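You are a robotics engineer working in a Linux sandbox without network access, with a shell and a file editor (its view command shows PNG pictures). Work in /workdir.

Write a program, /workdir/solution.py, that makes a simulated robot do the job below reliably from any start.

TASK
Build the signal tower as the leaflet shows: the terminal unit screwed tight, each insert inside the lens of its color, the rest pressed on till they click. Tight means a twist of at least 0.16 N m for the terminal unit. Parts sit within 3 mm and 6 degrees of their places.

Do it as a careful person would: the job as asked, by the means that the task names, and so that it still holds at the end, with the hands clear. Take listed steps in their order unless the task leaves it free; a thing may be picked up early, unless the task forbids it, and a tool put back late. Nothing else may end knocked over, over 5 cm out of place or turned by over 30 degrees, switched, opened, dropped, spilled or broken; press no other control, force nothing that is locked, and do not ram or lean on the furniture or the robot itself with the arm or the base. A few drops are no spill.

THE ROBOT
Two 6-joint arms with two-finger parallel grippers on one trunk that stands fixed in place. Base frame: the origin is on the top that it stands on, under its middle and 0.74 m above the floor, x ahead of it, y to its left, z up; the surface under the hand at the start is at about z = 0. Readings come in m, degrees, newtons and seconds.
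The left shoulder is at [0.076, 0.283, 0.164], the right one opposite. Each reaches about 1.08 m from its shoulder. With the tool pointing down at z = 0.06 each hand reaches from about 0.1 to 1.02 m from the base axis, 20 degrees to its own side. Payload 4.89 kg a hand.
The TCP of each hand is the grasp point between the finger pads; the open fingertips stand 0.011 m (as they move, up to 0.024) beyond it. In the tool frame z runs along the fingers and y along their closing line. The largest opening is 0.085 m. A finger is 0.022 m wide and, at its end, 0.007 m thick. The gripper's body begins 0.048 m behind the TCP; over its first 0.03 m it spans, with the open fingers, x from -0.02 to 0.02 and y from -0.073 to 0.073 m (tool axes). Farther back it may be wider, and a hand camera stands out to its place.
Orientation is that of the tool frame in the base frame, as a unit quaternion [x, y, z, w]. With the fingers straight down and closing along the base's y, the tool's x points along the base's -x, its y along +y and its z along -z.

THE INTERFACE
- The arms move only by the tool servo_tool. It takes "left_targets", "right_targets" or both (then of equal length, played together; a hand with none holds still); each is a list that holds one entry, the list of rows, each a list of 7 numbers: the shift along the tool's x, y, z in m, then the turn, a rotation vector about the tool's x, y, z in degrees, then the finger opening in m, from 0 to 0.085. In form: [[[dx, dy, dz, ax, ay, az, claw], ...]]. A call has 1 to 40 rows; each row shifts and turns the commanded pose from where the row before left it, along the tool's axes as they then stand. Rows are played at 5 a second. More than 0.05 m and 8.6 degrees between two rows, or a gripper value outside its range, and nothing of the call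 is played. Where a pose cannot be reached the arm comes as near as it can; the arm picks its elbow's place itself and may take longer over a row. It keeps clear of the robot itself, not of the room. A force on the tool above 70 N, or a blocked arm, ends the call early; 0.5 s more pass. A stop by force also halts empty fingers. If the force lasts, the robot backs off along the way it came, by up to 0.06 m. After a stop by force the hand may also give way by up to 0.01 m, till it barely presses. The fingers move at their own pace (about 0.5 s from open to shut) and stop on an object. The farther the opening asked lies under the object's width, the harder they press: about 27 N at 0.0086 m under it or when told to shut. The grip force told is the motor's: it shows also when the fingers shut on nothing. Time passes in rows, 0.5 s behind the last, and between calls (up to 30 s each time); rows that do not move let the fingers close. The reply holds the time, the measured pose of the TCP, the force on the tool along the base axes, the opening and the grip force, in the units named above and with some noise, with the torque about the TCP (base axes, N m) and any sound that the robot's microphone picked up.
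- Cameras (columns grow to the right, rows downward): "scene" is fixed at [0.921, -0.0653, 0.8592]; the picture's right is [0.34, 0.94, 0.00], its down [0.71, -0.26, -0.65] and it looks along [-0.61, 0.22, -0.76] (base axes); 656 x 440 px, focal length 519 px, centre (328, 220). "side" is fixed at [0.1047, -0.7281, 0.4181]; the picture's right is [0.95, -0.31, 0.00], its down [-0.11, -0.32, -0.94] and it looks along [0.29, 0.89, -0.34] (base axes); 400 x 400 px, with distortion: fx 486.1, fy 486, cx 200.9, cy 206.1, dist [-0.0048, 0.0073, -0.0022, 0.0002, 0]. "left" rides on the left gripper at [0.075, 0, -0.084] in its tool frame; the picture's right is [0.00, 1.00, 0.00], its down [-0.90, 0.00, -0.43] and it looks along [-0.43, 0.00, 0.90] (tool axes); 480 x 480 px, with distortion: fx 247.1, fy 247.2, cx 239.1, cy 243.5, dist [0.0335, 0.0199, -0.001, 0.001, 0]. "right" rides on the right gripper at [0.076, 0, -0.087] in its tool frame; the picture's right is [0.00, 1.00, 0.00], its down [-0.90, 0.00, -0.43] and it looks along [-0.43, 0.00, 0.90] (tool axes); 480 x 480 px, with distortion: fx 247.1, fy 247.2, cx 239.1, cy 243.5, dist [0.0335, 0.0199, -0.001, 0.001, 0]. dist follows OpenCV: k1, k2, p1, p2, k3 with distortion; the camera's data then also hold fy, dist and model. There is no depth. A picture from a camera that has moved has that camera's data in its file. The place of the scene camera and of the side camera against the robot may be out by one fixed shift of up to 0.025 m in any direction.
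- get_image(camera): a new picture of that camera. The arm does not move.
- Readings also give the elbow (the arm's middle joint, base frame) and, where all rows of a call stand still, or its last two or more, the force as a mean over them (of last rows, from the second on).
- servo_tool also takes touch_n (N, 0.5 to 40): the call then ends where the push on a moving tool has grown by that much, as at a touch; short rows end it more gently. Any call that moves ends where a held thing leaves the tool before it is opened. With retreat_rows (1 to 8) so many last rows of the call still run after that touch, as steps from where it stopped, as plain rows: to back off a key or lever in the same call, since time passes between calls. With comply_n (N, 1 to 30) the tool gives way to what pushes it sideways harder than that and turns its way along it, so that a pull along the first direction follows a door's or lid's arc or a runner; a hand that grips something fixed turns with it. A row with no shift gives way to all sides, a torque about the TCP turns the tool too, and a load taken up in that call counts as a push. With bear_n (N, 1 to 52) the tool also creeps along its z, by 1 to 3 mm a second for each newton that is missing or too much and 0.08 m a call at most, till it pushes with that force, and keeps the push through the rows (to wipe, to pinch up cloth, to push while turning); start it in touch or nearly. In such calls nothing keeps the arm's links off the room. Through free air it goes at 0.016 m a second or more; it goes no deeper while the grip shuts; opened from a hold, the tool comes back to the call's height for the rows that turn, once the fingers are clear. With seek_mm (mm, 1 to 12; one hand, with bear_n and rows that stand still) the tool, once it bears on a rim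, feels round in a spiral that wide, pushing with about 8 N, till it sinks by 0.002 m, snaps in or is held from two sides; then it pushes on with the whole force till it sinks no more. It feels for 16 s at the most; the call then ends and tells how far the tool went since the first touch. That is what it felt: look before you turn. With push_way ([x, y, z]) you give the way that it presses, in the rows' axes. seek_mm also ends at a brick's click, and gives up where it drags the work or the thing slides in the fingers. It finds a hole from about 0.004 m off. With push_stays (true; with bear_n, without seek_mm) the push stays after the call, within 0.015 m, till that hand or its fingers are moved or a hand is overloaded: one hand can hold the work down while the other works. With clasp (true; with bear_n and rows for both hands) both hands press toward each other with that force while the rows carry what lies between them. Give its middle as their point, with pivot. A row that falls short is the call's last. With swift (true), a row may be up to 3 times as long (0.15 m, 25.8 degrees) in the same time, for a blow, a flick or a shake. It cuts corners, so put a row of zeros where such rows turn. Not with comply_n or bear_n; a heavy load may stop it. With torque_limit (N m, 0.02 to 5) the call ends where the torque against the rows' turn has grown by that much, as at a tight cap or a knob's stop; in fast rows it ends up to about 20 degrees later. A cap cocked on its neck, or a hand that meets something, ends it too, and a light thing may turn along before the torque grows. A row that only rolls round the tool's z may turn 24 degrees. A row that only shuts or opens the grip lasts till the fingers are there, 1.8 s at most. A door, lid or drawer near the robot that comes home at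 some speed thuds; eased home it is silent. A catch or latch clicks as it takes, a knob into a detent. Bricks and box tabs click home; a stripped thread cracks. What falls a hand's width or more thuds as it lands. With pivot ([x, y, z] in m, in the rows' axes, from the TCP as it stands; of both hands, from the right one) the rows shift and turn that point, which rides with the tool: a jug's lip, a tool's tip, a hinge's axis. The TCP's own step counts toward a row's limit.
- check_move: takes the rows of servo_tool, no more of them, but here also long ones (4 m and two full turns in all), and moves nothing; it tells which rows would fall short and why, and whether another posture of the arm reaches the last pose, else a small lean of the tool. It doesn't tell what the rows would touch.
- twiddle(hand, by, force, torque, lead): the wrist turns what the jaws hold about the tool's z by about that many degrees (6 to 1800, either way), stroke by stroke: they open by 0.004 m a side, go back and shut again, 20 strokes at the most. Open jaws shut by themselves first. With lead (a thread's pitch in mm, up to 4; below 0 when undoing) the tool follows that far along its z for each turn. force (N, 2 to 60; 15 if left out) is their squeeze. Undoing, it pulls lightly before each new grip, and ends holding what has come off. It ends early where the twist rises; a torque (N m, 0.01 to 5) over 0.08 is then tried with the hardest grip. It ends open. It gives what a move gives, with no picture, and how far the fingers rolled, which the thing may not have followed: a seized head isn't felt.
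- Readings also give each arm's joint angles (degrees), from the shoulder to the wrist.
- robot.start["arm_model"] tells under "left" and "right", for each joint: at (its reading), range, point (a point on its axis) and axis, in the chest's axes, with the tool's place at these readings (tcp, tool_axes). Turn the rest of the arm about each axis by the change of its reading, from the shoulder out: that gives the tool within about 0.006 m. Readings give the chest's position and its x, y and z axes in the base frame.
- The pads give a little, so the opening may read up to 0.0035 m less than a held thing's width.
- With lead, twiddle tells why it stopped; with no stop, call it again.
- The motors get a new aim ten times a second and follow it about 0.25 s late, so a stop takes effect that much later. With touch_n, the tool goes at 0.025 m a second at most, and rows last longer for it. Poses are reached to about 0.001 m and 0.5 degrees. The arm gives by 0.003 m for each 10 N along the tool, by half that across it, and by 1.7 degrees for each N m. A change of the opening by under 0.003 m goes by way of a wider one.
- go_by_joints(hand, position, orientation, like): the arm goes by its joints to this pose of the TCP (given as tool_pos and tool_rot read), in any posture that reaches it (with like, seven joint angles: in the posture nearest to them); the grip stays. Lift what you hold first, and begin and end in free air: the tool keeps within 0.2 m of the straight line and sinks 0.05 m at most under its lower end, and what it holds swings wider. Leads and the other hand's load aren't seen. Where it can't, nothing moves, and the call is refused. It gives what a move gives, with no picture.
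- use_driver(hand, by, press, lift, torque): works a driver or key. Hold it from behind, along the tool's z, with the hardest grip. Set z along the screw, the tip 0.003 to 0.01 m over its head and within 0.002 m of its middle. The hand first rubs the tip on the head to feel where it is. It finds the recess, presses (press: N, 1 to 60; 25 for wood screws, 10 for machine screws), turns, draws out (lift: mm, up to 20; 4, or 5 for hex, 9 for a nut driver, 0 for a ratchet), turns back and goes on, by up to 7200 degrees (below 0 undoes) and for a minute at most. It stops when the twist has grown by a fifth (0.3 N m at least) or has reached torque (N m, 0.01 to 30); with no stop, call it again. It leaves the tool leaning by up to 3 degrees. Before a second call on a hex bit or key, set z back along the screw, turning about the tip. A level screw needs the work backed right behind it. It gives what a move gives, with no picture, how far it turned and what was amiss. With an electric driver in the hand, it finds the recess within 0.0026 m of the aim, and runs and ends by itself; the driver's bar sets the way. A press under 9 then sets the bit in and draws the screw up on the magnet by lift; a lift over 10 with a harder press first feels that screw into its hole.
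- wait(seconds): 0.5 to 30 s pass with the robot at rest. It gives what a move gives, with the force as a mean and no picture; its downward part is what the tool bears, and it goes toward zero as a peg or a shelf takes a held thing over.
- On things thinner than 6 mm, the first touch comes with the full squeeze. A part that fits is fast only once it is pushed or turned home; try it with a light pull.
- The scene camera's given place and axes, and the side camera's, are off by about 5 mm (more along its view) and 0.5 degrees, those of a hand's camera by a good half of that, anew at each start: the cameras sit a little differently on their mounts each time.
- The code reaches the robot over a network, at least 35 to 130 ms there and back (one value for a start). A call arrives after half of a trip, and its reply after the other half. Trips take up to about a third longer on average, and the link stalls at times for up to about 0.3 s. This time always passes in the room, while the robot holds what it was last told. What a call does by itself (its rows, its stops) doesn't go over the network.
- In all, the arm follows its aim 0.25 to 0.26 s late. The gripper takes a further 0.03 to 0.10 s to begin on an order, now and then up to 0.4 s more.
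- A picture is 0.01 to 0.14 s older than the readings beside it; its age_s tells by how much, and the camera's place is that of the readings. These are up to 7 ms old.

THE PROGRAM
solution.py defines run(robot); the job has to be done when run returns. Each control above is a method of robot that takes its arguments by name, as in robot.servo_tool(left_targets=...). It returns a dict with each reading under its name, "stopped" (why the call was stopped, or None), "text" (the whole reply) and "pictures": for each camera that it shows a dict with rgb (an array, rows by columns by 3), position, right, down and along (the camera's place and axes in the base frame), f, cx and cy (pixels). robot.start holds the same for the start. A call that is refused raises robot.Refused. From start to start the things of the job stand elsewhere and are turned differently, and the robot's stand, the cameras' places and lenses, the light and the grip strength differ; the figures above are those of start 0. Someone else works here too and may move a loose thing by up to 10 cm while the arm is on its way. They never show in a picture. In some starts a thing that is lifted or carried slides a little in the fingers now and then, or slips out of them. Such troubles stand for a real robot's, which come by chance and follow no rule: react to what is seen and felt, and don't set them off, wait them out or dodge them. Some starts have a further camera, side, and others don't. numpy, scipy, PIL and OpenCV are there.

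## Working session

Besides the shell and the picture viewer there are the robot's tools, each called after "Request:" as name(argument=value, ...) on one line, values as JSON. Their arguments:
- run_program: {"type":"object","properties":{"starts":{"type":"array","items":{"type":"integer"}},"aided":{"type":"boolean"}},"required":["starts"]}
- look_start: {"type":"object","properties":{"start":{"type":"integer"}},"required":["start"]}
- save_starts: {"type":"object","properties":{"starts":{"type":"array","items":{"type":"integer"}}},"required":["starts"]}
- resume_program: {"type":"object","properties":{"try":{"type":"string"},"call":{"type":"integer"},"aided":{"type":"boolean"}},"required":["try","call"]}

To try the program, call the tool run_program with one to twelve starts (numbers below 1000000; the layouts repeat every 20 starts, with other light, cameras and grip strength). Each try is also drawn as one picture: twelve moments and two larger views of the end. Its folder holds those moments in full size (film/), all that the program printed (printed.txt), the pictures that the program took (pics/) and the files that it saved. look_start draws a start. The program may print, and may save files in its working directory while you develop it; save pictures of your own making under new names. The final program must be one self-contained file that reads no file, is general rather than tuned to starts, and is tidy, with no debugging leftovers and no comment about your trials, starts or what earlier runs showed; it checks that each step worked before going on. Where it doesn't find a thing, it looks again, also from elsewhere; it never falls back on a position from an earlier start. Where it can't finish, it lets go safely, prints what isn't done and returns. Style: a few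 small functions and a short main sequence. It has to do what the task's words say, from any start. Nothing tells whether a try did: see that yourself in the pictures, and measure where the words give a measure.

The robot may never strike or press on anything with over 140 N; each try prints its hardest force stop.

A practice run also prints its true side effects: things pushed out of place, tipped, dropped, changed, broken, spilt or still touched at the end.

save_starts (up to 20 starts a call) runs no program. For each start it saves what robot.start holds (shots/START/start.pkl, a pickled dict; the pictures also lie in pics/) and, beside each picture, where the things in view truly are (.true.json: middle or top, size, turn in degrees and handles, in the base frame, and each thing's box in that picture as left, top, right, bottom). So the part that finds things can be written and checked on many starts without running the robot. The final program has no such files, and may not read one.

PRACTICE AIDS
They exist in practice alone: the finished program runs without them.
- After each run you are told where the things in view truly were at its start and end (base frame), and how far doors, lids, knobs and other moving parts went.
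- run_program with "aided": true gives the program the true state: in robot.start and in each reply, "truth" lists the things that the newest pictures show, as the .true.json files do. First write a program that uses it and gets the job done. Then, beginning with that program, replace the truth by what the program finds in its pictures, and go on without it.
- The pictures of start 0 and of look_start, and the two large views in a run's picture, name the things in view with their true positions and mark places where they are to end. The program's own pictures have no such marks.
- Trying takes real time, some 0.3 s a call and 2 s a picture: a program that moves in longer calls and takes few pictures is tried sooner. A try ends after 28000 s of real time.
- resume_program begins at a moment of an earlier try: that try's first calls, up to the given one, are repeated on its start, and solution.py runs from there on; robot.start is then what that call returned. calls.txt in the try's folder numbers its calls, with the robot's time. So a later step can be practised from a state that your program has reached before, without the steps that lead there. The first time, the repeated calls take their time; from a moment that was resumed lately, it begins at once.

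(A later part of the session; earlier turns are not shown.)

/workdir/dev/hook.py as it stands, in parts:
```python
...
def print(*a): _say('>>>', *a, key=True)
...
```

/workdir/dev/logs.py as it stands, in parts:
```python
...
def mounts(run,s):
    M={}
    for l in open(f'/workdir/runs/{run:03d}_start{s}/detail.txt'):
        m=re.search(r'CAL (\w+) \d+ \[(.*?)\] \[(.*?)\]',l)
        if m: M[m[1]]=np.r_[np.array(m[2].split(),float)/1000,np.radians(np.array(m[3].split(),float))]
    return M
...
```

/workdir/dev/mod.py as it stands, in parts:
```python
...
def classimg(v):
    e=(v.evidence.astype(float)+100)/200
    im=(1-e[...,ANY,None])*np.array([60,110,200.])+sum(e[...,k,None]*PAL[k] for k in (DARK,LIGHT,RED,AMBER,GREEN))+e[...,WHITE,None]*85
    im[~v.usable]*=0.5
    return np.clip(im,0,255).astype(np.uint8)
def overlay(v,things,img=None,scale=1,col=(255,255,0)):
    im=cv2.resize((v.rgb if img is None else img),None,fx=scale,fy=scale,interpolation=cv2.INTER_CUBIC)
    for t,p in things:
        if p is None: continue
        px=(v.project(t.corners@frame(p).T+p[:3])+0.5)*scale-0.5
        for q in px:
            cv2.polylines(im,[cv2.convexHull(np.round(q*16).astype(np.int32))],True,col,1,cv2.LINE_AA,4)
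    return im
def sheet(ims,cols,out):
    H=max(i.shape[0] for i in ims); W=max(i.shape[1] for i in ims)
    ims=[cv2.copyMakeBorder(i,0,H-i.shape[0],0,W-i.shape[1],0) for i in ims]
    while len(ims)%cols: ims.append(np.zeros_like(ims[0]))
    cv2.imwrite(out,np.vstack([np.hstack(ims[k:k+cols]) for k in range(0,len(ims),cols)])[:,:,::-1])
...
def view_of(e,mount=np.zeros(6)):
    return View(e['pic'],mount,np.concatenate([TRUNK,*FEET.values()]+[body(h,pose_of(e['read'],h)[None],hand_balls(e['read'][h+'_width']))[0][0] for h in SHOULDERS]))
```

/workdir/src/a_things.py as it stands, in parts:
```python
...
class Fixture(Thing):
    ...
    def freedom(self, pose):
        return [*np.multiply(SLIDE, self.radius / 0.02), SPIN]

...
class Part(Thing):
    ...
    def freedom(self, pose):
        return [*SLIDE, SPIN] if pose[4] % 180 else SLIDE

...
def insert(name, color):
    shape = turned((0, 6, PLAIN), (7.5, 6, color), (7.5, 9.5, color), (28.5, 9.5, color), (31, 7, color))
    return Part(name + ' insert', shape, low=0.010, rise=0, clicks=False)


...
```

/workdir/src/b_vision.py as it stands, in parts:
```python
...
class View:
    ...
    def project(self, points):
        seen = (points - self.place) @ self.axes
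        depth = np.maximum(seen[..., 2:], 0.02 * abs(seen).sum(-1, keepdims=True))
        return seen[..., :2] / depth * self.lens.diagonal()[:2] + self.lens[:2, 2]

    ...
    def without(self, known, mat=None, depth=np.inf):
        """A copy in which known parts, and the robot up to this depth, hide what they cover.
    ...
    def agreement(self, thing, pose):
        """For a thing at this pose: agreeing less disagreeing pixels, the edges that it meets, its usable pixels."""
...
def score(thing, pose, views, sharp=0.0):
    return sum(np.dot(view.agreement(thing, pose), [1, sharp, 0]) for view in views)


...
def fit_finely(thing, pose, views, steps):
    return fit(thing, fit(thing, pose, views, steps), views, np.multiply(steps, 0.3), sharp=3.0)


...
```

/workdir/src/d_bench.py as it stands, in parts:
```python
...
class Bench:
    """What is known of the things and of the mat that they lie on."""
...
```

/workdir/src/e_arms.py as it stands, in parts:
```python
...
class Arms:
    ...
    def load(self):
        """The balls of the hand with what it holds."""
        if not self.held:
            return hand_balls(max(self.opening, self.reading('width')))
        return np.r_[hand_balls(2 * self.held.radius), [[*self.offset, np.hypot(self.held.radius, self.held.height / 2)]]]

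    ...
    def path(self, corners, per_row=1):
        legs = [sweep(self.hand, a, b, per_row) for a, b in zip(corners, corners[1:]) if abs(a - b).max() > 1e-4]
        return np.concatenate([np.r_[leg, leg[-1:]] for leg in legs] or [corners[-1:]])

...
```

Request:
run_program(starts=[5,1,11,13,6,9,12,17], aided=true)

```text
start 5: the program ran to its end; ended at 1151 s after 587 calls; force stops 0; side effects: none; picture: runs/024_start5/film.png
truly, at the start (base frame, m): led insert middle [0.229, 0.103, 0.016], turned 45.0 degrees; led insert middle [0.191, 0.339, 0.016], turned -136.0 degrees; led insert middle [0.224, 0.419, 0.016], turned 34.0 degrees; terminal unit middle [0.154, 0.215, 0.022], turned -113.0 degrees; lens module middle [0.356, -0.31, 0.026], turned -148.0 degrees; lens module middle [0.057, -0.097, 0.026], turned 153.0 degrees; lens module middle [0.284, -0.146, 0.026], turned -70.0 degrees; buzzer middle [0.111, 0.032, 0.019], turned 76.0 degrees; top cap middle [0.136, -0.31, 0.01], turned -107.0 degrees; leaflet middle [0.539, 0.169, 0.133], turned -81.0 degrees
truly, at the end (base frame, m): led insert middle [0.211, 0.0, 0.082], turned -31.0 degrees; led insert middle [0.21, 0.0, 0.126], turned 149.0 degrees; led insert middle [0.21, 0.0, 0.17], turned -71.0 degrees; terminal unit middle [0.21, 0.0, 0.052], turned 130.0 degrees; lens module middle [0.21, 0.0, 0.092], turned -143.0 degrees; lens module middle [0.21, 0.0, 0.136], turned 137.0 degrees; lens module middle [0.21, 0.0, 0.18], turned -61.0 degrees; buzzer middle [0.21, 0.0, 0.217], turned 90.0 degrees; top cap middle [0.21, 0.0, 0.238], turned 124.0 degrees
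[ 79 t=144] >>> the terminal unit slipped out of the fingers; trying again
[ 80 t=145] SEARCH  right
[ 98 t=173] >>> the terminal unit slipped out of the fingers; trying again
[ 99 t=174] SEARCH  right
[116 t=201] SETDOWN terminal unit right
[125 t=224] >>> the terminal unit is not where it was; trying again
[138 t=244] DROP terminal unit [209.  45. 136.] tower [211.   0.]
[139 t=248] heard thud
[139 t=248] >>> the terminal unit slipped out of the fingers; trying again
[140 t=250] SEARCH  right
[160 t=287] SETDOWN terminal unit right
[169 t=303] >>> the terminal unit is not where it was; trying again
[187 t=351] >>> the terminal unit does not go into its place; trying again
[189 t=354] SETDOWN terminal unit right
[198 t=371] >>> the terminal unit is not where it was; trying again
[237 t=510] >>> the green insert is not between the fingers; trying again
[253 t=553] SETDOWN green insert left
[262 t=567] >>> the green insert is not where it was; trying again
[271 t=586] >>> the green insert is not between the fingers; trying again
[275 t=599] >>> the green insert is not where it was; trying again
[424 t=862] DROP red lens [254. -88. 269.] tower [211.   0.]
[425 t=865] heard thud
[425 t=865] >>> the red lens slipped out of the fingers; trying again
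[426 t=867] SEARCH  left
[505 t=1019] >>> the top cap is not between the fingers; trying again
[523 t=1055] >>> the top cap slipped out of the fingers; trying again
[524 t=1056] SEARCH  right
[548 t=1085] DROP top cap [207.   7. 333.] tower [211.   0.]
[549 t=1089] heard thud
[549 t=1089] >>> the top cap slipped out of the fingers; trying again
[550 t=1090] SEARCH  right
[584 t=1146] >>> The signal tower is built.
[587 t=1151] cpu 174.4

start 1: the program ran to its end; ended at 741 s after 412 calls; force stops 0; side effects: none; picture: runs/024_start1/film.png
truly, at the start (base frame, m): led insert middle [0.262, -0.115, 0.016], turned -2.0 degrees; led insert middle [0.019, 0.251, 0.016], turned 77.0 degrees; terminal unit middle [0.307, 0.091, 0.022], turned 112.0 degrees; lens module middle [0.174, -0.097, 0.026], turned -168.0 degrees; lens module middle [0.307, -0.17, 0.026], turned -4.0 degrees; lens module middle [0.216, -0.406, 0.026], turned 8.0 degrees; buzzer middle [0.138, 0.154, 0.019], turned -29.0 degrees; top cap middle [0.496, -0.172, 0.01], turned -175.0 degrees; leaflet middle [0.478, 0.32, 0.133], turned -90.0 degrees; lamp stand middle [0.33, 0.29, 0.006], turned -90.0 degrees
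truly, at the end (base frame, m): led insert middle [0.26, 0.0, 0.082], turned 103.0 degrees; led insert middle [0.26, 0.0, 0.17], turned 49.0 degrees; terminal unit middle [0.26, 0.0, 0.052], turned 115.0 degrees; lens module middle [0.26, 0.0, 0.092], turned -168.0 degrees; lens module middle [0.26, 0.0, 0.136], turned 26.0 degrees; lens module middle [0.26, 0.0, 0.18], turned 113.0 degrees; buzzer middle [0.26, 0.0, 0.217], turned -41.0 degrees; top cap middle [0.26, 0.0, 0.238], turned -176.0 degrees; leaflet middle [0.478, 0.32, 0.133], turned -90.0 degrees; lamp stand middle [0.33, 0.29, 0.006], turned -90.0 degrees
[112 t=270] DROP green insert [266. -59. 148.] tower [260.   0.]
[113 t=272] heard thud
[113 t=272] >>> the green insert slipped out of the fingers; trying again
[114 t=273] SEARCH  right
[134 t=301] SETDOWN green insert right
[199 t=403] DROP amber insert [258. 269.  84.] tower [260.   0.]
[200 t=405] >>> the amber insert slipped out of the fingers; trying again
[201 t=406] SEARCH  right
[218 t=428] SETDOWN amber insert right
[310 t=570] DROP red lens [ 222. -406.  127.] tower [260.   0.]
[311 t=572] >>> the red lens slipped out of the fingers; trying again
[312 t=574] SEARCH  right
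[354 t=652] >>> the buzzer is not between the fingers; trying again
[358 t=657] >>> the buzzer is not where it was; trying again
[409 t=736] >>> The signal tower is built.
[412 t=740] cpu 99.3

start 11: the program ran to its end; ended at 1532 s after 752 calls; force stops 0; side effects: none; picture: runs/024_start11/film.png
truly, at the start (base frame, m): led insert middle [0.382, -0.04, 0.016], turned -87.0 degrees; led insert middle [0.403, 0.213, 0.016], turned -25.0 degrees; led insert middle [0.366, 0.045, 0.016], turned -165.0 degrees; terminal unit middle [0.307, 0.112, 0.022], turned 178.0 degrees; lens module middle [0.334, -0.11, 0.026], turned -150.0 degrees; lens module middle [0.264, -0.436, 0.026], turned 179.0 degrees; lens module middle [0.262, -0.304, 0.026], turned -73.0 degrees; buzzer middle [0.235, 0.317, 0.019], turned -145.0 degrees; top cap middle [0.531, -0.199, 0.01], turned 114.0 degrees; leaflet middle [0.595, 0.191, 0.133], turned -92.0 degrees; lamp stand middle [0.33, 0.29, 0.006], turned -90.0 degrees
truly, at the end (base frame, m): led insert middle [0.26, 0.0, 0.082], turned -72.0 degrees; led insert middle [0.261, 0.0, 0.126], turned -25.0 degrees; led insert middle [0.287, 0.136, 0.023], turned 56.0 degrees; terminal unit middle [0.26, 0.0, 0.052], turned -177.0 degrees; lens module middle [0.26, 0.0, 0.092], turned -136.0 degrees; lens module middle [0.26, 0.0, 0.136], turned -91.0 degrees; lens module middle [0.282, 0.131, 0.026], turned 26.0 degrees; buzzer middle [0.235, 0.317, 0.019], turned -145.0 degrees; top cap middle [0.531, -0.199, 0.01], turned 114.0 degrees; lamp stand middle [0.33, 0.29, 0.006], turned -90.0 degrees; leaflet middle [0.595, 0.191, 0.133], turned -92.0 degrees
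[238 t=492] DROP red lens [260.   0. 269.] tower [260.  -0.]
[239 t=496] heard thud
[239 t=496] >>> the red lens slipped out of the fingers; trying again
[240 t=498] SEARCH  left
[284 t=581] >>> not found: red insert; trying again
[285 t=592] SEARCH  right
[329 t=674] >>> not found: red insert; trying again
[330 t=684] SEARCH  left
[374 t=767] >>> not found: red insert; trying again
[375 t=777] SEARCH  right
[419 t=855] >>> not found: red insert; trying again
[420 t=865] SEARCH  left
[461 t=941] >>> not found: red insert; trying again
[462 t=952] SEARCH  right
[494 t=1012] >>> not found: red insert; trying again
[495 t=1019] SEARCH  left
[530 t=1086] >>> not found: red insert; trying again
[531 t=1095] SEARCH  right
[572 t=1168] >>> not found: red insert; trying again
[573 t=1175] SEARCH  left
[617 t=1255] >>> not found: red insert; trying again
[618 t=1265] SEARCH  right
[659 t=1341] >>> not found: red insert; trying again
[660 t=1350] SEARCH  left
[704 t=1428] >>> not found: red insert; trying again
[705 t=1438] SEARCH  right
[749 t=1518] >>> not found: red insert; trying again
[749 t=1518] >>> Stopped: the red insert could not be fitted. Not fitted: red insert, red lens, buzzer, top cap.
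[752 t=1532] cpu 400.9

start 13: the program ran to its end; ended at 732 s after 381 calls; force stops 0; side effects: none; picture: runs/024_start13/film.png
truly, at the start (base frame, m): led insert middle [0.274, 0.158, 0.016], turned 100.0 degrees; led insert middle [0.313, 0.178, 0.016], turned 68.0 degrees; led insert middle [0.294, 0.31, 0.016], turned -124.0 degrees; terminal unit middle [0.142, 0.14, 0.022], turned -137.0 degrees; lens module middle [0.035, -0.155, 0.026], turned 135.0 degrees; lens module middle [0.027, -0.247, 0.026], turned 84.0 degrees; lens module middle [0.248, 0.045, 0.026], turned 152.0 degrees; buzzer middle [0.099, 0.248, 0.019], turned -49.0 degrees; top cap middle [0.241, -0.209, 0.01], turned -127.0 degrees; leaflet middle [0.484, 0.281, 0.133], turned -93.0 degrees; lamp stand middle [0.23, 0.29, 0.006], turned -90.0 degrees
truly, at the end (base frame, m): led insert middle [0.159, 0.0, 0.082], turned 100.0 degrees; led insert middle [0.16, 0.0, 0.126], turned 89.0 degrees; led insert middle [0.16, 0.0, 0.17], turned -127.0 degrees; terminal unit middle [0.16, 0.0, 0.052], turned 9.0 degrees; lens module middle [0.16, 0.0, 0.092], turned 140.0 degrees; lens module middle [0.16, 0.0, 0.136], turned 114.0 degrees; lens module middle [0.16, 0.0, 0.18], turned 152.0 degrees; buzzer middle [0.16, 0.0, 0.217], turned -64.0 degrees; top cap middle [0.16, 0.0, 0.238], turned -81.0 degrees
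[ 77 t=141] DROP terminal unit [160.  -0. 139.] tower [160.  -0.]
[ 78 t=144] >>> the terminal unit slipped out of the fingers; trying again
[ 79 t=145] SEARCH  right
[ 96 t=171] SETDOWN terminal unit right
[105 t=188] >>> the terminal unit is not where it was; trying again
[171 t=372] DROP green lens [ 84. -71. 152.] tower [160.  -0.]
[172 t=374] heard thud
[172 t=374] >>> the green lens slipped out of the fingers; trying again
[173 t=375] SEARCH  right
[214 t=433] DROP amber insert [313. 179. 121.] tower [160.  -0.]
[215 t=435] >>> the amber insert slipped out of the fingers; trying again
[216 t=437] SEARCH  right
[378 t=728] >>> The signal tower is built.
[381 t=732] cpu 106.4

start 6: the program ran to its end; ended at 745 s after 416 calls; force stops 0; side effects: none; picture: runs/024_start6/film.png
truly, at the start (base frame, m): led insert middle [0.088, 0.197, 0.016], turned 100.0 degrees; led insert middle [0.195, 0.13, 0.016], turned -62.0 degrees; led insert middle [0.366, 0.07, 0.016], turned -111.0 degrees; terminal unit middle [0.269, -0.051, 0.022], turned -93.0 degrees; lens module middle [0.168, -0.016, 0.026], turned 72.0 degrees; lens module middle [0.347, -0.2, 0.026], turned 43.0 degrees; lens module middle [0.427, -0.033, 0.026], turned 166.0 degrees; buzzer middle [0.253, 0.263, 0.019], turned 109.0 degrees; top cap middle [0.167, -0.111, 0.01], turned 71.0 degrees; leaflet middle [0.571, 0.334, 0.133], turned -74.0 degrees; lamp stand middle [0.33, 0.34, 0.006], turned -90.0 degrees
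truly, at the end (base frame, m): led insert middle [0.26, 0.05, 0.082], turned 70.0 degrees; led insert middle [0.26, 0.05, 0.126], turned -78.0 degrees; led insert middle [0.261, 0.05, 0.17], turned -113.0 degrees; terminal unit middle [0.26, 0.05, 0.052], turned -58.0 degrees; lens module middle [0.26, 0.05, 0.092], turned 72.0 degrees; lens module middle [0.26, 0.05, 0.136], turned 105.0 degrees; lens module middle [0.261, 0.05, 0.18], turned -178.0 degrees; buzzer middle [0.261, 0.05, 0.217], turned 94.0 degrees; top cap middle [0.261, 0.051, 0.238], turned 71.0 degrees
[ 74 t=133] >>> the terminal unit is not where it was; trying again
[ 87 t=152] DROP terminal unit [267.  13. 134.] tower [260.  50.]
[ 88 t=155] >>> the terminal unit slipped out of the fingers; trying again
[ 89 t=156] SEARCH  right
[109 t=187] SETDOWN terminal unit right
[227 t=446] DROP amber lens [ 348. -200.  122.] tower [260.  50.]
[228 t=448] >>> the amber lens slipped out of the fingers; trying again
[229 t=450] SEARCH  right
[241 t=470] >>> the amber lens is not where it was; trying again
[242 t=473] SEARCH  right
[262 t=504] SETDOWN amber lens right
[327 t=608] DROP red lens [426. -33. 102.] tower [260.  50.]
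[328 t=610] >>> the red lens slipped out of the fingers; trying again
[329 t=611] SEARCH  right
[413 t=741] >>> The signal tower is built.
[416 t=745] cpu 112.0

start 9: the program ran to its end; ended at 1592 s after 736 calls; force stops 0; side effects: none; picture: runs/024_start9/film.png
truly, at the start (base frame, m): led insert middle [0.307, 0.036, 0.01], turned 10.0 degrees; led insert middle [0.381, 0.2, 0.016], turned 155.0 degrees; led insert middle [0.45, 0.083, 0.016], turned 90.0 degrees; terminal unit middle [0.241, -0.109, 0.022], turned -51.0 degrees; lens module middle [0.299, 0.221, 0.026], turned 6.0 degrees; lens module middle [0.381, -0.065, 0.026], turned -77.0 degrees; lens module middle [0.501, -0.095, 0.026], turned -21.0 degrees; buzzer middle [0.511, 0.139, 0.019], turned 101.0 degrees; top cap middle [0.369, -0.24, 0.01], turned 157.0 degrees; leaflet middle [0.565, 0.412, 0.133], turned -89.0 degrees; lamp stand middle [0.33, 0.39, 0.006], turned -90.0 degrees
truly, at the end (base frame, m): led insert middle [0.26, 0.1, 0.082], turned 2.0 degrees; led insert middle [0.26, 0.099, 0.126], turned 155.0 degrees; led insert middle [0.26, 0.1, 0.17], turned 104.0 degrees; terminal unit middle [0.26, 0.1, 0.052], turned 140.0 degrees; lens module middle [0.26, 0.1, 0.092], turned 5.0 degrees; lens module middle [0.26, 0.1, 0.136], turned -47.0 degrees; lens module middle [0.26, 0.1, 0.18], turned 10.0 degrees; buzzer middle [0.26, 0.1, 0.217], turned 114.0 degrees; top cap middle [0.39, -0.082, 0.01], turned -162.0 degrees
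[ 83 t=144] DROP terminal unit [260. 101. 138.] tower [260. 100.]
[ 84 t=147] >>> the terminal unit slipped out of the fingers; trying again
[ 85 t=148] SEARCH  right
[111 t=209] >>> the terminal unit does not go into its place; trying again
[113 t=212] SETDOWN terminal unit right
[143 t=451] >>> the terminal unit does not get tight; trying again
[147 t=458] >>> the terminal unit is not where it was; trying again
[151 t=467] >>> the terminal unit is not where it was; trying again
[163 t=487] SETDOWN terminal unit right
[172 t=503] >>> the terminal unit is not where it was; trying again
[190 t=552] >>> the terminal unit does not go into its place; trying again
[192 t=555] SETDOWN terminal unit right
[215 t=604] >>> the terminal unit does not go into its place; trying again
[217 t=606] SETDOWN terminal unit right
[240 t=662] >>> the terminal unit does not go into its place; trying again
[242 t=665] SETDOWN terminal unit right
[278 t=769] >>> the terminal unit is not home; trying again
[279 t=770] SEARCH  right
[328 t=927] SETDOWN red insert right
[346 t=957] DROP green insert [304.  99. 164.] tower [260. 100.]
[347 t=961] >>> the green insert slipped out of the fingers; trying again
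[348 t=962] SEARCH  right
[541 t=1276] DROP top cap [342. -32. 245.] tower [260. 100.]
[542 t=1280] heard thud
[542 t=1280] >>> the top cap slipped out of the fingers; trying again
[543 t=1281] SEARCH  right
[563 t=1309] SETDOWN top cap right
[572 t=1326] >>> the top cap is not where it was; trying again
[573 t=1328] SEARCH  right
[593 t=1356] SETDOWN top cap right
[602 t=1372] >>> the top cap is not where it was; trying again
[614 t=1389] SETDOWN top cap right
[623 t=1406] >>> the top cap is not where it was; trying again
[632 t=1418] >>> the top cap is not between the fingers; trying again
[636 t=1427] >>> the top cap is not where it was; trying again
[648 t=1450] SETDOWN top cap right
[657 t=1466] >>> the top cap is not where it was; trying again
[669 t=1483] SETDOWN top cap right
[678 t=1499] >>> the top cap is not where it was; trying again
[690 t=1515] SETDOWN top cap right
[699 t=1532] >>> the top cap is not where it was; trying again
[708 t=1545] >>> the top cap is not between the fingers; trying again
[712 t=1554] >>> the top cap is not where it was; trying again
[724 t=1571] SETDOWN top cap right
[733 t=1587] >>> the top cap is not where it was; trying again
[733 t=1587] >>> Stopped: the top cap could not be fitted. Not fitted: top cap.
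[736 t=1592] cpu 188.6

start 12: the program ran to its end; ended at 896 s after 475 calls; force stops 0; side effects: none; picture: runs/024_start12/film.png
truly, at the start (base frame, m): led insert middle [0.345, 0.033, 0.016], turned 29.0 degrees; led insert middle [0.253, 0.236, 0.016], turned 71.0 degrees; led insert middle [0.303, 0.176, 0.024], turned -164.0 degrees; terminal unit middle [0.456, 0.32, 0.022], turned -36.0 degrees; lens module middle [0.193, 0.152, 0.026], turned -56.0 degrees; lens module middle [0.582, 0.002, 0.026], turned 146.0 degrees; lens module middle [0.528, 0.124, 0.026], turned 105.0 degrees; buzzer middle [0.243, 0.364, 0.019], turned 1.0 degrees; top cap middle [0.345, -0.235, 0.01], turned -16.0 degrees; leaflet middle [0.632, 0.416, 0.133], turned -83.0 degrees; lamp stand middle [0.38, 0.44, 0.006], turned -90.0 degrees
truly, at the end (base frame, m): led insert middle [0.309, 0.15, 0.082], turned 44.0 degrees; led insert middle [0.31, 0.15, 0.126], turned 83.0 degrees; led insert middle [0.31, 0.15, 0.17], turned 135.0 degrees; terminal unit middle [0.31, 0.15, 0.052], turned -63.0 degrees; lens module middle [0.31, 0.15, 0.092], turned -71.0 degrees; lens module middle [0.31, 0.15, 0.136], turned 164.0 degrees; lens module middle [0.31, 0.15, 0.18], turned -57.0 degrees; buzzer middle [0.31, 0.15, 0.217], turned -96.0 degrees; top cap middle [0.31, 0.15, 0.238], turned 28.0 degrees
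[ 81 t=144] SETDOWN red insert right
[ 82 t=144] DROP red insert [268. -40. 110.] tower [309. 150.]
[ 83 t=148] >>> the red insert slipped out of the fingers; trying again
[ 84 t=150] SEARCH  right
[179 t=388] >>> the amber insert is not between the fingers; trying again
[183 t=396] >>> the amber insert is not where it was; trying again
[225 t=468] >>> the amber lens does not go into its place; trying again
[227 t=472] SETDOWN amber lens right
[294 t=579] DROP red lens [310. 150. 268.] tower [309. 150.]
[295 t=583] heard thud
[295 t=583] >>> the red lens slipped out of the fingers; trying again
[296 t=584] SEARCH  right
[308 t=603] >>> the red lens is not where it was; trying again
[309 t=606] SEARCH  right
[329 t=639] SETDOWN red lens right
[338 t=655] >>> the red lens is not where it was; trying again
[376 t=725] DROP buzzer [288. 258. 209.] tower [309. 150.]
[377 t=728] heard thud
[377 t=728] >>> the buzzer slipped out of the fingers; trying again
[378 t=729] SEARCH  right
[395 t=758] SETDOWN buzzer right
[436 t=833] DROP top cap [ 345. -235.   91.] tower [309. 150.]
[437 t=835] >>> the top cap slipped out of the fingers; trying again
[438 t=836] SEARCH  right
[472 t=891] >>> The signal tower is built.
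[475 t=896] cpu 121.1

start 17: the program ran to its end; ended at 446 s after 237 calls; force stops 0; side effects: none; picture: runs/024_start17/film.png
truly, at the start (base frame, m): led insert middle [0.317, 0.262, 0.016], turned 77.0 degrees; led insert middle [0.228, 0.255, 0.016], turned -42.0 degrees; led insert middle [0.476, 0.147, 0.016], turned -68.0 degrees; terminal unit middle [0.473, 0.292, 0.022], turned -175.0 degrees; lens module middle [0.267, -0.166, 0.026], turned -28.0 degrees; lens module middle [0.441, -0.081, 0.026], turned 68.0 degrees; lens module middle [0.156, -0.008, 0.026], turned -93.0 degrees; buzzer middle [0.408, 0.041, 0.019], turned 58.0 degrees; top cap middle [0.509, -0.213, 0.01], turned -81.0 degrees; leaflet middle [0.652, 0.291, 0.133], turned -94.0 degrees; lamp stand middle [0.38, 0.34, 0.006], turned -90.0 degrees
truly, at the end (base frame, m): led insert middle [0.31, 0.05, 0.082], turned 62.0 degrees; led insert middle [0.217, 0.281, 0.01], turned 157.0 degrees; led insert middle [0.476, 0.147, 0.016], turned -68.0 degrees; terminal unit middle [0.31, 0.05, 0.052], turned -172.0 degrees; lens module middle [0.31, 0.05, 0.092], turned -13.0 degrees; lens module middle [0.251, 0.23, 0.027], turned 32.0 degrees; lens module middle [0.156, -0.008, 0.026], turned -93.0 degrees; buzzer middle [0.408, 0.041, 0.019], turned 58.0 degrees; top cap middle [0.509, -0.213, 0.01], turned -81.0 degrees; lamp stand middle [0.38, 0.34, 0.006], turned -90.0 degrees; leaflet middle [0.652, 0.291, 0.133], turned -94.0 degrees
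[185 t=379] DROP amber lens [310.  49. 224.] tower [310.  50.]
[186 t=382] heard thud
[186 t=382] >>> the amber lens slipped out of the fingers; trying again
[187 t=384] SEARCH  right
[201 t=409] >>> no hand gets at the amber insert; trying again
[204 t=410] >>> no hand gets at the amber insert; trying again
[207 t=413] >>> no hand gets at the amber insert; trying again
[210 t=416] >>> no hand gets at the amber insert; trying again
[213 t=418] >>> no hand gets at the amber insert; trying again
[216 t=421] >>> no hand gets at the amber insert; trying again
[219 t=424] >>> no hand gets at the amber insert; trying again
[222 t=426] >>> no hand gets at the amber insert; trying again
[225 t=429] >>> no hand gets at the amber insert; trying again
[228 t=431] >>> no hand gets at the amber insert; trying again
[231 t=434] >>> no hand gets at the amber insert; trying again
[234 t=437] >>> no hand gets at the amber insert; trying again
[234 t=437] >>> Stopped: the amber insert could not be fitted. Not fitted: amber insert, amber lens, red insert, red lens, buzzer, top cap.
[237 t=446] cpu 91.2
```

```bash
cd /workdir && sed -n '/\[ 8[3-9] /,/\[31[0-9] /p' runs/024_start9/detail.txt | grep -v CHECK | grep -v "hover terminal" | cut -c1-200 | head -100
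```

```text
[ 83 t=144] DROP terminal unit [260. 101. 138.] tower [260. 100.]
[ 84 t=147]     TRACK slide terminal unit [ 0.4 -0.   5.5  0.5] -> [168.2 -35.6 112.   89.5] tcp [261. 102. 138.] 
[ 84 t=147] >>> the terminal unit slipped out of the fingers; trying again
[ 85 t=148] SEARCH  right
[ 94 t=161]   fine search green insert [312.3, 35.5, 9.5] yaw 102 lean 90.0 err [-133.7, -32.5, -0.5] true tilt 90 moved [4.7, 0.2, 0.0, 0.9, 0.0] q -0.97
[ 94 t=161]   fine search red insert [455.1, 87.5, 15.5] err [1.1, 0.5, -0.5] moved [4.1, 4.6, 0.0, 0.0, 0.0] q 0.83
[ 94 t=161]   find terminal unit [297.2, -69.0, 26.5] yaw 77 lean 90.0 err [0.2, -2.0, -0.5] true tilt 90
[ 94 t=161]   find green insert [445.4, 68.2, 9.5] yaw 343 lean 90.0 err [-0.6, 0.2, -0.5] true tilt 90
[ 94 t=161] === PUT ON terminal unit  right
[ 96 t=169]   hover -> right [ 0.296  -0.0743  0.0384 76.9239 30.    ]
[ 97 t=169]   fine pick terminal unit [296.8, -72.7, 26.5] yaw 82 lean 90.0 err [-0.2, -5.7, -0.5] true tilt 90 moved [-0.1, -0.4, 0.0, 0.1, 0.0] q 0.81
[ 97 t=169]   fine pick green lens [298.2, 224.4, 25.5] err [-0.8, 3.4, -0.5] moved [-1.4, 3.2, 0.0, 0.0, 0.0] q 0.65
[ 97 t=169]   fine pick amber insert [381.4, 206.7, 15.5] err [0.4, 6.7, -0.5] moved [0.8, 5.8, 0.0, 0.0, 0.0] q 0.53
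[ 97 t=169]   fine pick amber lens [383.1, -63.2, 25.5] err [2.1, 1.8, -0.5] moved [1.0, 2.0, 0.0, 0.0, 0.0] q 0.84
[100 t=175] servo_tool {'touch_n': 5} [296.6, -78.3, 39.0] F [-0.7, 0.5, -0.5] w 0.0774 []
[104 t=179] servo_tool {'touch_n': 15} [296.8, -77.8, 50.2] F [0.3, 0.2, -0.3] w 0.054 []
[107 t=185]     TRACK slide terminal unit [-4.9 -0.5 15.7 60.4] -> [ -4.4   0.1  15.7 118.7] tcp [251. 107. 138.] 
[109 t=189] servo_tool {'touch_n': 3} [248.7, 104.7, 86.3] F [-0.4, -0.5, -0.2] w 0.054 []
[110 t=192] servo_tool {'touch_n': 7} [249.2, 106.0, 77.5] F [-0.1, -0.1, 0.5] w 0.054 ['stopped in row 11 (right hand): TOUCH']
[111 t=209] servo_tool {'bear_n': 7, 'seek_mm': 4} [249.7, 105.1, 76.9] F [0.9, 0.4, 6.4] w 0.054 ['the right tool went since the first touch: [0.0003, -0.0005, -0.0005]']
[111 t=209] >>> the terminal unit does not go into its place; trying again
[112 t=211] servo_tool {'touch_n': 15} [249.3, 103.3, 87.6] F [-0.2, -0.1, -0.9] w 0.054 []
[113 t=212] SETDOWN terminal unit right
[115 t=219]     TRACK slide terminal unit [ -4.4   0.1  15.7 118.7] -> [-4.9 -0.1 16.4 61.8] tcp [154. -41. 112.] 
[117 t=226] servo_tool {'touch_n': 3} [152.4, -43.3, 38.3] F [-0.8, 0.4, -0.1] w 0.054 ['stopped in row 23 (right hand): TOUCH']
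[119 t=228] === PUT ON terminal unit  right
[121 t=237]   hover -> right [  0.1557  -0.0445   0.0334 330.     -60.    ]
[122 t=237]   fine put_on terminal unit [142.9, -37.6, 26.5] yaw 149 lean 90.0 err [0.9, -0.6, -0.5] true tilt 90 moved [-5.1, 2.4, 0.0, -1.3, 0.0] q 0.54
[122 t=237]   fine pick terminal unit [142.9, -37.5, 26.5] yaw 149 lean 90.0 err [0.9, -0.5, -0.5] true tilt 90 moved [-0.0, 0.1, 0.0, 0.3, 0.0] q 0.54
[125 t=242] servo_tool {'touch_n': 5} [150.5, -42.4, 32.4] F [0.8, 0.5, -0.5] w 0.0768 []
[129 t=246] servo_tool {'touch_n': 15} [151.0, -42.2, 45.7] F [0.2, 0.8, -0.4] w 0.0537 []
[132 t=252]     TRACK slide terminal unit [-0.6 -0.2 12.3 29.9] -> [  0.2  -0.2  12.8 150.3] tcp [254. 103. 142.] 
[134 t=255] servo_tool {'touch_n': 3} [253.8, 104.7, 90.0] F [0.1, 0.5, -0.7] w 0.0537 []
[135 t=259] servo_tool {'touch_n': 7} [254.0, 104.7, 76.3] F [0.3, 0.5, -0.3] w 0.0537 ['stopped in row 16 (right hand): TOUCH']
[136 t=264] servo_tool {'bear_n': 7, 'seek_mm': 4} [254.6, 102.2, 76.2] F [-0.5, 0.2, 0.9] w 0.0537 ['the right tool went since the first touch: [0.0005, -0.0025, 0.0001]', 'stopped in row 2 (right ha
[139 t=304] twiddle {'hand': 'right', 'by': 540, 'force': 15, 'torque': 0.25, 'lead': 2.0} [260.6, 99.7, 65.5] F [0.5, -0.3, 0.1] w 0.0664 ['fingers rolled: 540.0', 'strokes: 4']
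[140 t=341] twiddle {'hand': 'right', 'by': 540, 'force': 15, 'torque': 0.25, 'lead': 2.0} [260.4, 99.9, 66.8] F [-0.2, 0.5, -0.4] w 0.0674 ['fingers rolled: 540.0', 'strokes: 4']
[141 t=378] twiddle {'hand': 'right', 'by': 540, 'force': 15, 'torque': 0.25, 'lead': 2.0} [260.2, 99.4, 67.0] F [0.4, -0.2, -0.2] w 0.0674 ['fingers rolled: 540.0', 'strokes: 4']
[142 t=414] twiddle {'hand': 'right', 'by': 540, 'force': 15, 'torque': 0.25, 'lead': 2.0} [259.3, 99.6, 68.3] F [-0.6, 0.3, 0.0] w 0.0668 ['fingers rolled: 540.0', 'strokes: 4']
[143 t=451] twiddle {'hand': 'right', 'by': 540, 'force': 15, 'torque': 0.25, 'lead': 2.0} [259.1, 99.9, 69.2] F [0.4, 0.1, 0.7] w 0.0666 ['fingers rolled: 540.0', 'strokes: 4']
[143 t=451] >>> the terminal unit does not get tight; trying again
[144 t=452] === PUT ON terminal unit  right
[146 t=458]   hover -> right [ 0.2602  0.1003  0.0637 60.      0.    ]
[147 t=458]   fine put_on terminal unit [265.5, 108.1, 57.5] err [5.5, 9.1, -7.5] true tilt 179 moved [5.3, 7.8, 0.0, 0.0, 0.0] q 0.66
[147 t=458]   fine pick green insert [445.9, 69.3, 9.5] yaw 346 lean 90.0 err [-0.1, 1.3, -0.5] true tilt 90 moved [0.5, 1.2, 0.0, 2.6, 0.0] q 0.83
[147 t=458]   fine pick green lens [299.4, 223.1, 25.5] err [0.4, 2.1, -0.5] moved [-0.2, 1.9, 0.0, 0.0, 0.0] q 0.83
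[147 t=458]   fine pick amber insert [381.3, 202.4, 15.5] err [0.3, 2.4, -0.5] moved [0.8, 1.5, 0.0, 0.0, 0.0] q 0.71
[147 t=458]   find terminal unit [263.7, 105.4, 55.0] yaw 0 lean 180.0 err [3.7, 6.4, -10.0] true tilt 179
[147 t=458] >>> the terminal unit is not where it was; trying again
[148 t=462] === PUT ON terminal unit  right
[150 t=467]   hover -> right [  0.2612   0.1147   0.0629 105.     -45.    ]
[151 t=467]   fine put_on terminal unit [260.9, 96.4, 55.0] yaw 0 lean 180.0 err [0.9, -2.6, -10.0] true tilt 179 moved [-2.8, -9.0, 0.0, 0.0, 0.0] q 0.69
[151 t=467]   fine pick green insert [444.7, 68.6, 9.5] yaw 342 lean 90.0 err [-1.3, 0.6, -0.5] true tilt 90 moved [-0.6, 0.4, 0.0, -0.7, 0.0] q 0.84
[151 t=467]   fine pick amber lens [382.0, -64.8, 25.5] err [1.0, 0.2, -0.5] moved [-0.1, 0.4, 0.0, 0.0, 0.0] q 0.78
[151 t=467]   fine pick red lens [500.2, -94.4, 25.5] err [-0.8, 0.6, -0.5] moved [-2.2, -0.1, 0.0, 0.0, 0.0] q 0.76
[151 t=467]   fine pick top cap [368.8, -238.6, 10.0] err [-0.2, 1.4, 0.0] moved [-1.0, 1.2, 0.0, 0.0, 0.0] q 0.73
[151 t=467]   find terminal unit [260.0, 96.9, 55.0] yaw 0 lean 180.0 err [-0.0, -2.1, -10.0] true tilt 179
[151 t=467] >>> the terminal unit is not where it was; trying again
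[152 t=470] === PUT ON terminal unit  right
[154 t=476]   hover -> right [  0.2693   0.0994   0.0629  15.     -45.    ]
[155 t=476]   fine pick terminal unit [257.2, 100.1, 55.0] yaw 0 lean 180.0 err [-2.8, 1.1, -10.0] true tilt 179 moved [0.2, 0.3, 0.0, 0.0, 0.0] q 0.67
[158 t=481] servo_tool {'touch_n': 5} [266.6, 102.7, 63.1] F [-0.3, -0.4, 0.0] w 0.0771 []
[162 t=485] servo_tool {'touch_n': 15} [266.8, 103.1, 74.7] F [0.2, -0.5, -0.5] w 0.0528 []
[163 t=487] SETDOWN terminal unit right
[165 t=491]     TRACK slide terminal unit [  5.3  -0.5   3.4 134.1] -> [ 5.7 -0.5  3.6 45.1] tcp [ 234. -113.  110.] 
[167 t=497] servo_tool {'touch_n': 3} [234.3, -112.1, 33.2] F [0.1, -0.6, 1.0] w 0.0528 ['stopped in row 24 (right hand): TOUCH']
[171 t=503]   hover -> right [  0.2508  -0.112    0.0374   0.     -37.5   ]
[172 t=503]   fine put_on terminal unit [233.0, -113.5, 26.5] yaw 1 lean -90.0 err [-0.0, 0.5, -0.5] true tilt 90 moved [-11.0, -1.5, 0.0, 0.8, 0.0] q 0.85
[172 t=503]   find terminal unit [231.8, -113.4, 26.5] yaw -0 lean 90.0 err [-1.2, 0.6, -0.5] true tilt 90
[172 t=503] >>> the terminal unit is not where it was; trying again
[173 t=505] === PUT ON terminal unit  right
[175 t=512]   hover -> right [ 0.2264 -0.1134  0.0384 -0.0075 30.    ]
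[176 t=512]   fine pick terminal unit [227.2, -114.0, 26.5] yaw 1 lean 90.0 err [-5.8, -0.0, -0.5] true tilt 90 moved [0.0, 0.1, 0.0, -0.9, 0.0] q 0.86
[176 t=512]   fine pick amber lens [385.3, -63.3, 25.5] err [4.3, 1.7, -0.5] moved [3.3, 1.9, 0.0, 0.0, 0.0] q 0.79
[176 t=512]   fine pick red lens [506.4, -93.5, 25.5] err [5.4, 1.5, -0.5] moved [4.0, 0.8, 0.0, 0.0, 0.0] q 0.71
[179 t=518] servo_tool {'touch_n': 5} [221.9, -115.1, 39.2] F [-0.1, -0.1, -0.4] w 0.0773 []
[183 t=523] servo_tool {'touch_n': 15} [221.7, -114.1, 50.6] F [-0.8, 0.3, 0.2] w 0.0532 []
[186 t=528]     TRACK slide terminal unit [-4.  -0.1 15.7 60. ] -> [ -4.1   0.3  16.3 118.5] tcp [273. 101. 141.] 
[188 t=532] servo_tool {'touch_n': 3} [273.4, 100.5, 84.8] F [0.2, 0.2, -0.7] w 0.0532 []
[189 t=535] servo_tool {'touch_n': 7} [273.8, 100.0, 77.4] F [0.3, 0.3, 0.4] w 0.0532 ['stopped in row 11 (right hand): TOUCH']
[190 t=552] servo_tool {'bear_n': 7, 'seek_mm': 4} [279.0, 103.1, 76.5] F [-1.9, 2.2, 8.4] w 0.0532 ['the right tool went since the first touch: [0.0052, 0.0032, -0.0006]']
[190 t=552]     TRACK slide terminal unit [ -4.1   0.3  16.3 118.5] -> [ -4.4   0.2  16.  114.4] tcp [279. 103.  76.] 
[190 t=552] >>> the terminal unit does not go into its place; trying again
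[191 t=554] servo_tool {'touch_n': 15} [279.2, 102.8, 86.4] F [0.7, -0.3, -0.6] w 0.0532 []
[192 t=555] SETDOWN terminal unit right
[194 t=560]     TRACK slide terminal unit [ -4.4   0.2  16.  114.4] -> [-4.5 -0.3 16.1 62.3] tcp [214. -89. 114.] 
[196 t=565] servo_tool {'touch_n': 3} [214.9, -87.2, 39.3] F [0.5, -0.4, 0.7] w 0.0532 ['stopped in row 21 (right hand): TOUCH']
[198 t=568] === PUT ON terminal unit  right
[200 t=573]   hover -> right [ 0.2146 -0.088   0.0384  0.     30.    ]
[201 t=573]   fine pick terminal unit [220.2, -87.3, 26.5] yaw -0 lean 90.0 err [-5.8, -0.3, -0.5] true tilt 90 moved [-0.2, 0.1, 0.0, -0.3, 0.0] q 0.85
[201 t=573]   fine pick red lens [510.3, -93.9, 25.5] err [9.3, 1.1, -0.5] moved [7.9, 0.3, 0.0, 0.0, 0.0] q 0.68
[204 t=578] servo_tool {'touch_n': 5} [216.4, -87.4, 39.4] F [-0.6, -0.7, -0.6] w 0.0773 []
[208 t=583] servo_tool {'touch_n': 15} [214.7, -87.0, 49.4] F [-0.5, 0.2, -0.2] w 0.053 []
[211 t=588]     TRACK slide terminal unit [-4.1 -0.1 15.5 60. ] -> [ -4.5  -0.3  16.7 119.7] tcp [271. 100. 138.] 
[213 t=592] servo_tool {'touch_n': 3} [271.5, 99.6, 85.7] F [-0.3, 0.2, -0.7] w 0.0528 []
[214 t=595] servo_tool {'touch_n': 7} [271.8, 100.1, 76.6] F [0.0, 1.1, 0.7] w 0.0528 ['stopped in row 11 (right hand): TOUCH']
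[215 t=604] servo_tool {'bear_n': 7, 'seek_mm': 4} [276.0, 92.2, 77.6] F [2.1, 0.8, 3.7] w 0.0528 ['the right tool went since the first touch: [0.0041, -0.0079, 0.0009]']
[215 t=604] >>> the terminal unit does not go into its place; trying again
[216 t=605] servo_tool {'touch_n': 15} [275.6, 92.2, 87.9] F [0.4, -0.4, -1.0] w 0.0528 []
[217 t=606] SETDOWN terminal unit right
```

```bash
cd /workdir && cat > tmp/v7.py <<'EOF'
import sys; sys.path.insert(0,'dev')
from mod import *; from logs import *
ims=[]
d,P=load(24,9); M=mounts(24,9); b=Bench(); T=b.parts[0]
for k,yaw in ((88,80),(91,80),(94,80),(97,82),(102,82),(122,149),(127,149),(172,0),(176,0),(181,0),(201,0),(206,0)):
    e=min(P,key=lambda e:abs(e['k']-k)); v=view_of(e,M[e['hand']])
    t=[t for t in e['truth'] if t['name']=='terminal unit']
    if not t: continue
    if k==88: print(t[0])
    c=np.array(t[0]['centre']); v=v.without([],depth=np.linalg.norm(v.place-c)+0.015)
    ps=[fit_finely(T,np.r_[c,yaw,l],[v],T.freedom(np.r_[c,yaw,l])) for l in (90,-90)]
    print(e['k'],[(((p[:2]-c[:2])*1000).round(1).tolist(),round(score(T,p,[v])),round(v.agreement(T,p)[1])) for p in ps])
    px=v.project(c); r=int(0.05*247/np.linalg.norm(v.place-c)*1.2)
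    w=np.s_[max(0,int(px[1])-r)*3:(int(px[1])+r)*3,max(0,int(px[0])-r)*3:(int(px[0])+r)*3]
    br=np.clip(v.rgb*1.8,0,255).astype(np.uint8)
    ims+=[cv2.resize(x[w],(240,240)) for x in (overlay(v,[],br,3),overlay(v,[(T,ps[0])],classimg(v),3),overlay(v,[(T,ps[1])],classimg(v),3))]
sheet(ims,6,'tmp/a.png')
EOF
python3 tmp/v7.py
```

```text
{'name': 'terminal unit', 'centre': [0.297, -0.067, 0.027], 'size': [0.054, 0.054, 0.043], 'yaw': -9.0, 'tilt': 90, 'foot_top_z': [-0.01, 0.064]}
88 [([1.1, -2.7], 733, 118), ([1.7, 2.8], 717, 124)]
91 [([0.1, 1.2], 1040, 139), ([0.2, 1.8], 1104, 166)]
94 [([-0.0, -3.0], 1063, 111), ([0.1, -0.3], 1060, 144)]
97 [([-0.4, -6.3], 5524, 289), ([0.7, 0.5], 5966, 343)]
102 [([-0.6, -6.5], 9930, 379), ([0.5, 0.4], 10443, 375)]
122 [([1.1, -0.6], 2485, 161), ([0.1, -0.0], 2599, 234)]
127 [([-2.1, 0.3], 5301, 152), ([-4.0, 1.3], 5806, 169)]
172 [([-0.8, 0.6], 2954, 179), ([0.0, 0.5], 3116, 229)]
176 [([-6.4, -0.1], 5743, 291), ([0.6, 0.1], 6149, 322)]
181 [([-7.1, -0.1], 9516, 385), ([0.0, 0.1], 10024, 379)]
201 [([-6.7, -0.3], 5494, 286), ([0.5, -0.3], 5880, 325)]
206 [([-7.1, -0.3], 9549, 388), ([0.0, -0.3], 10025, 385)]
```

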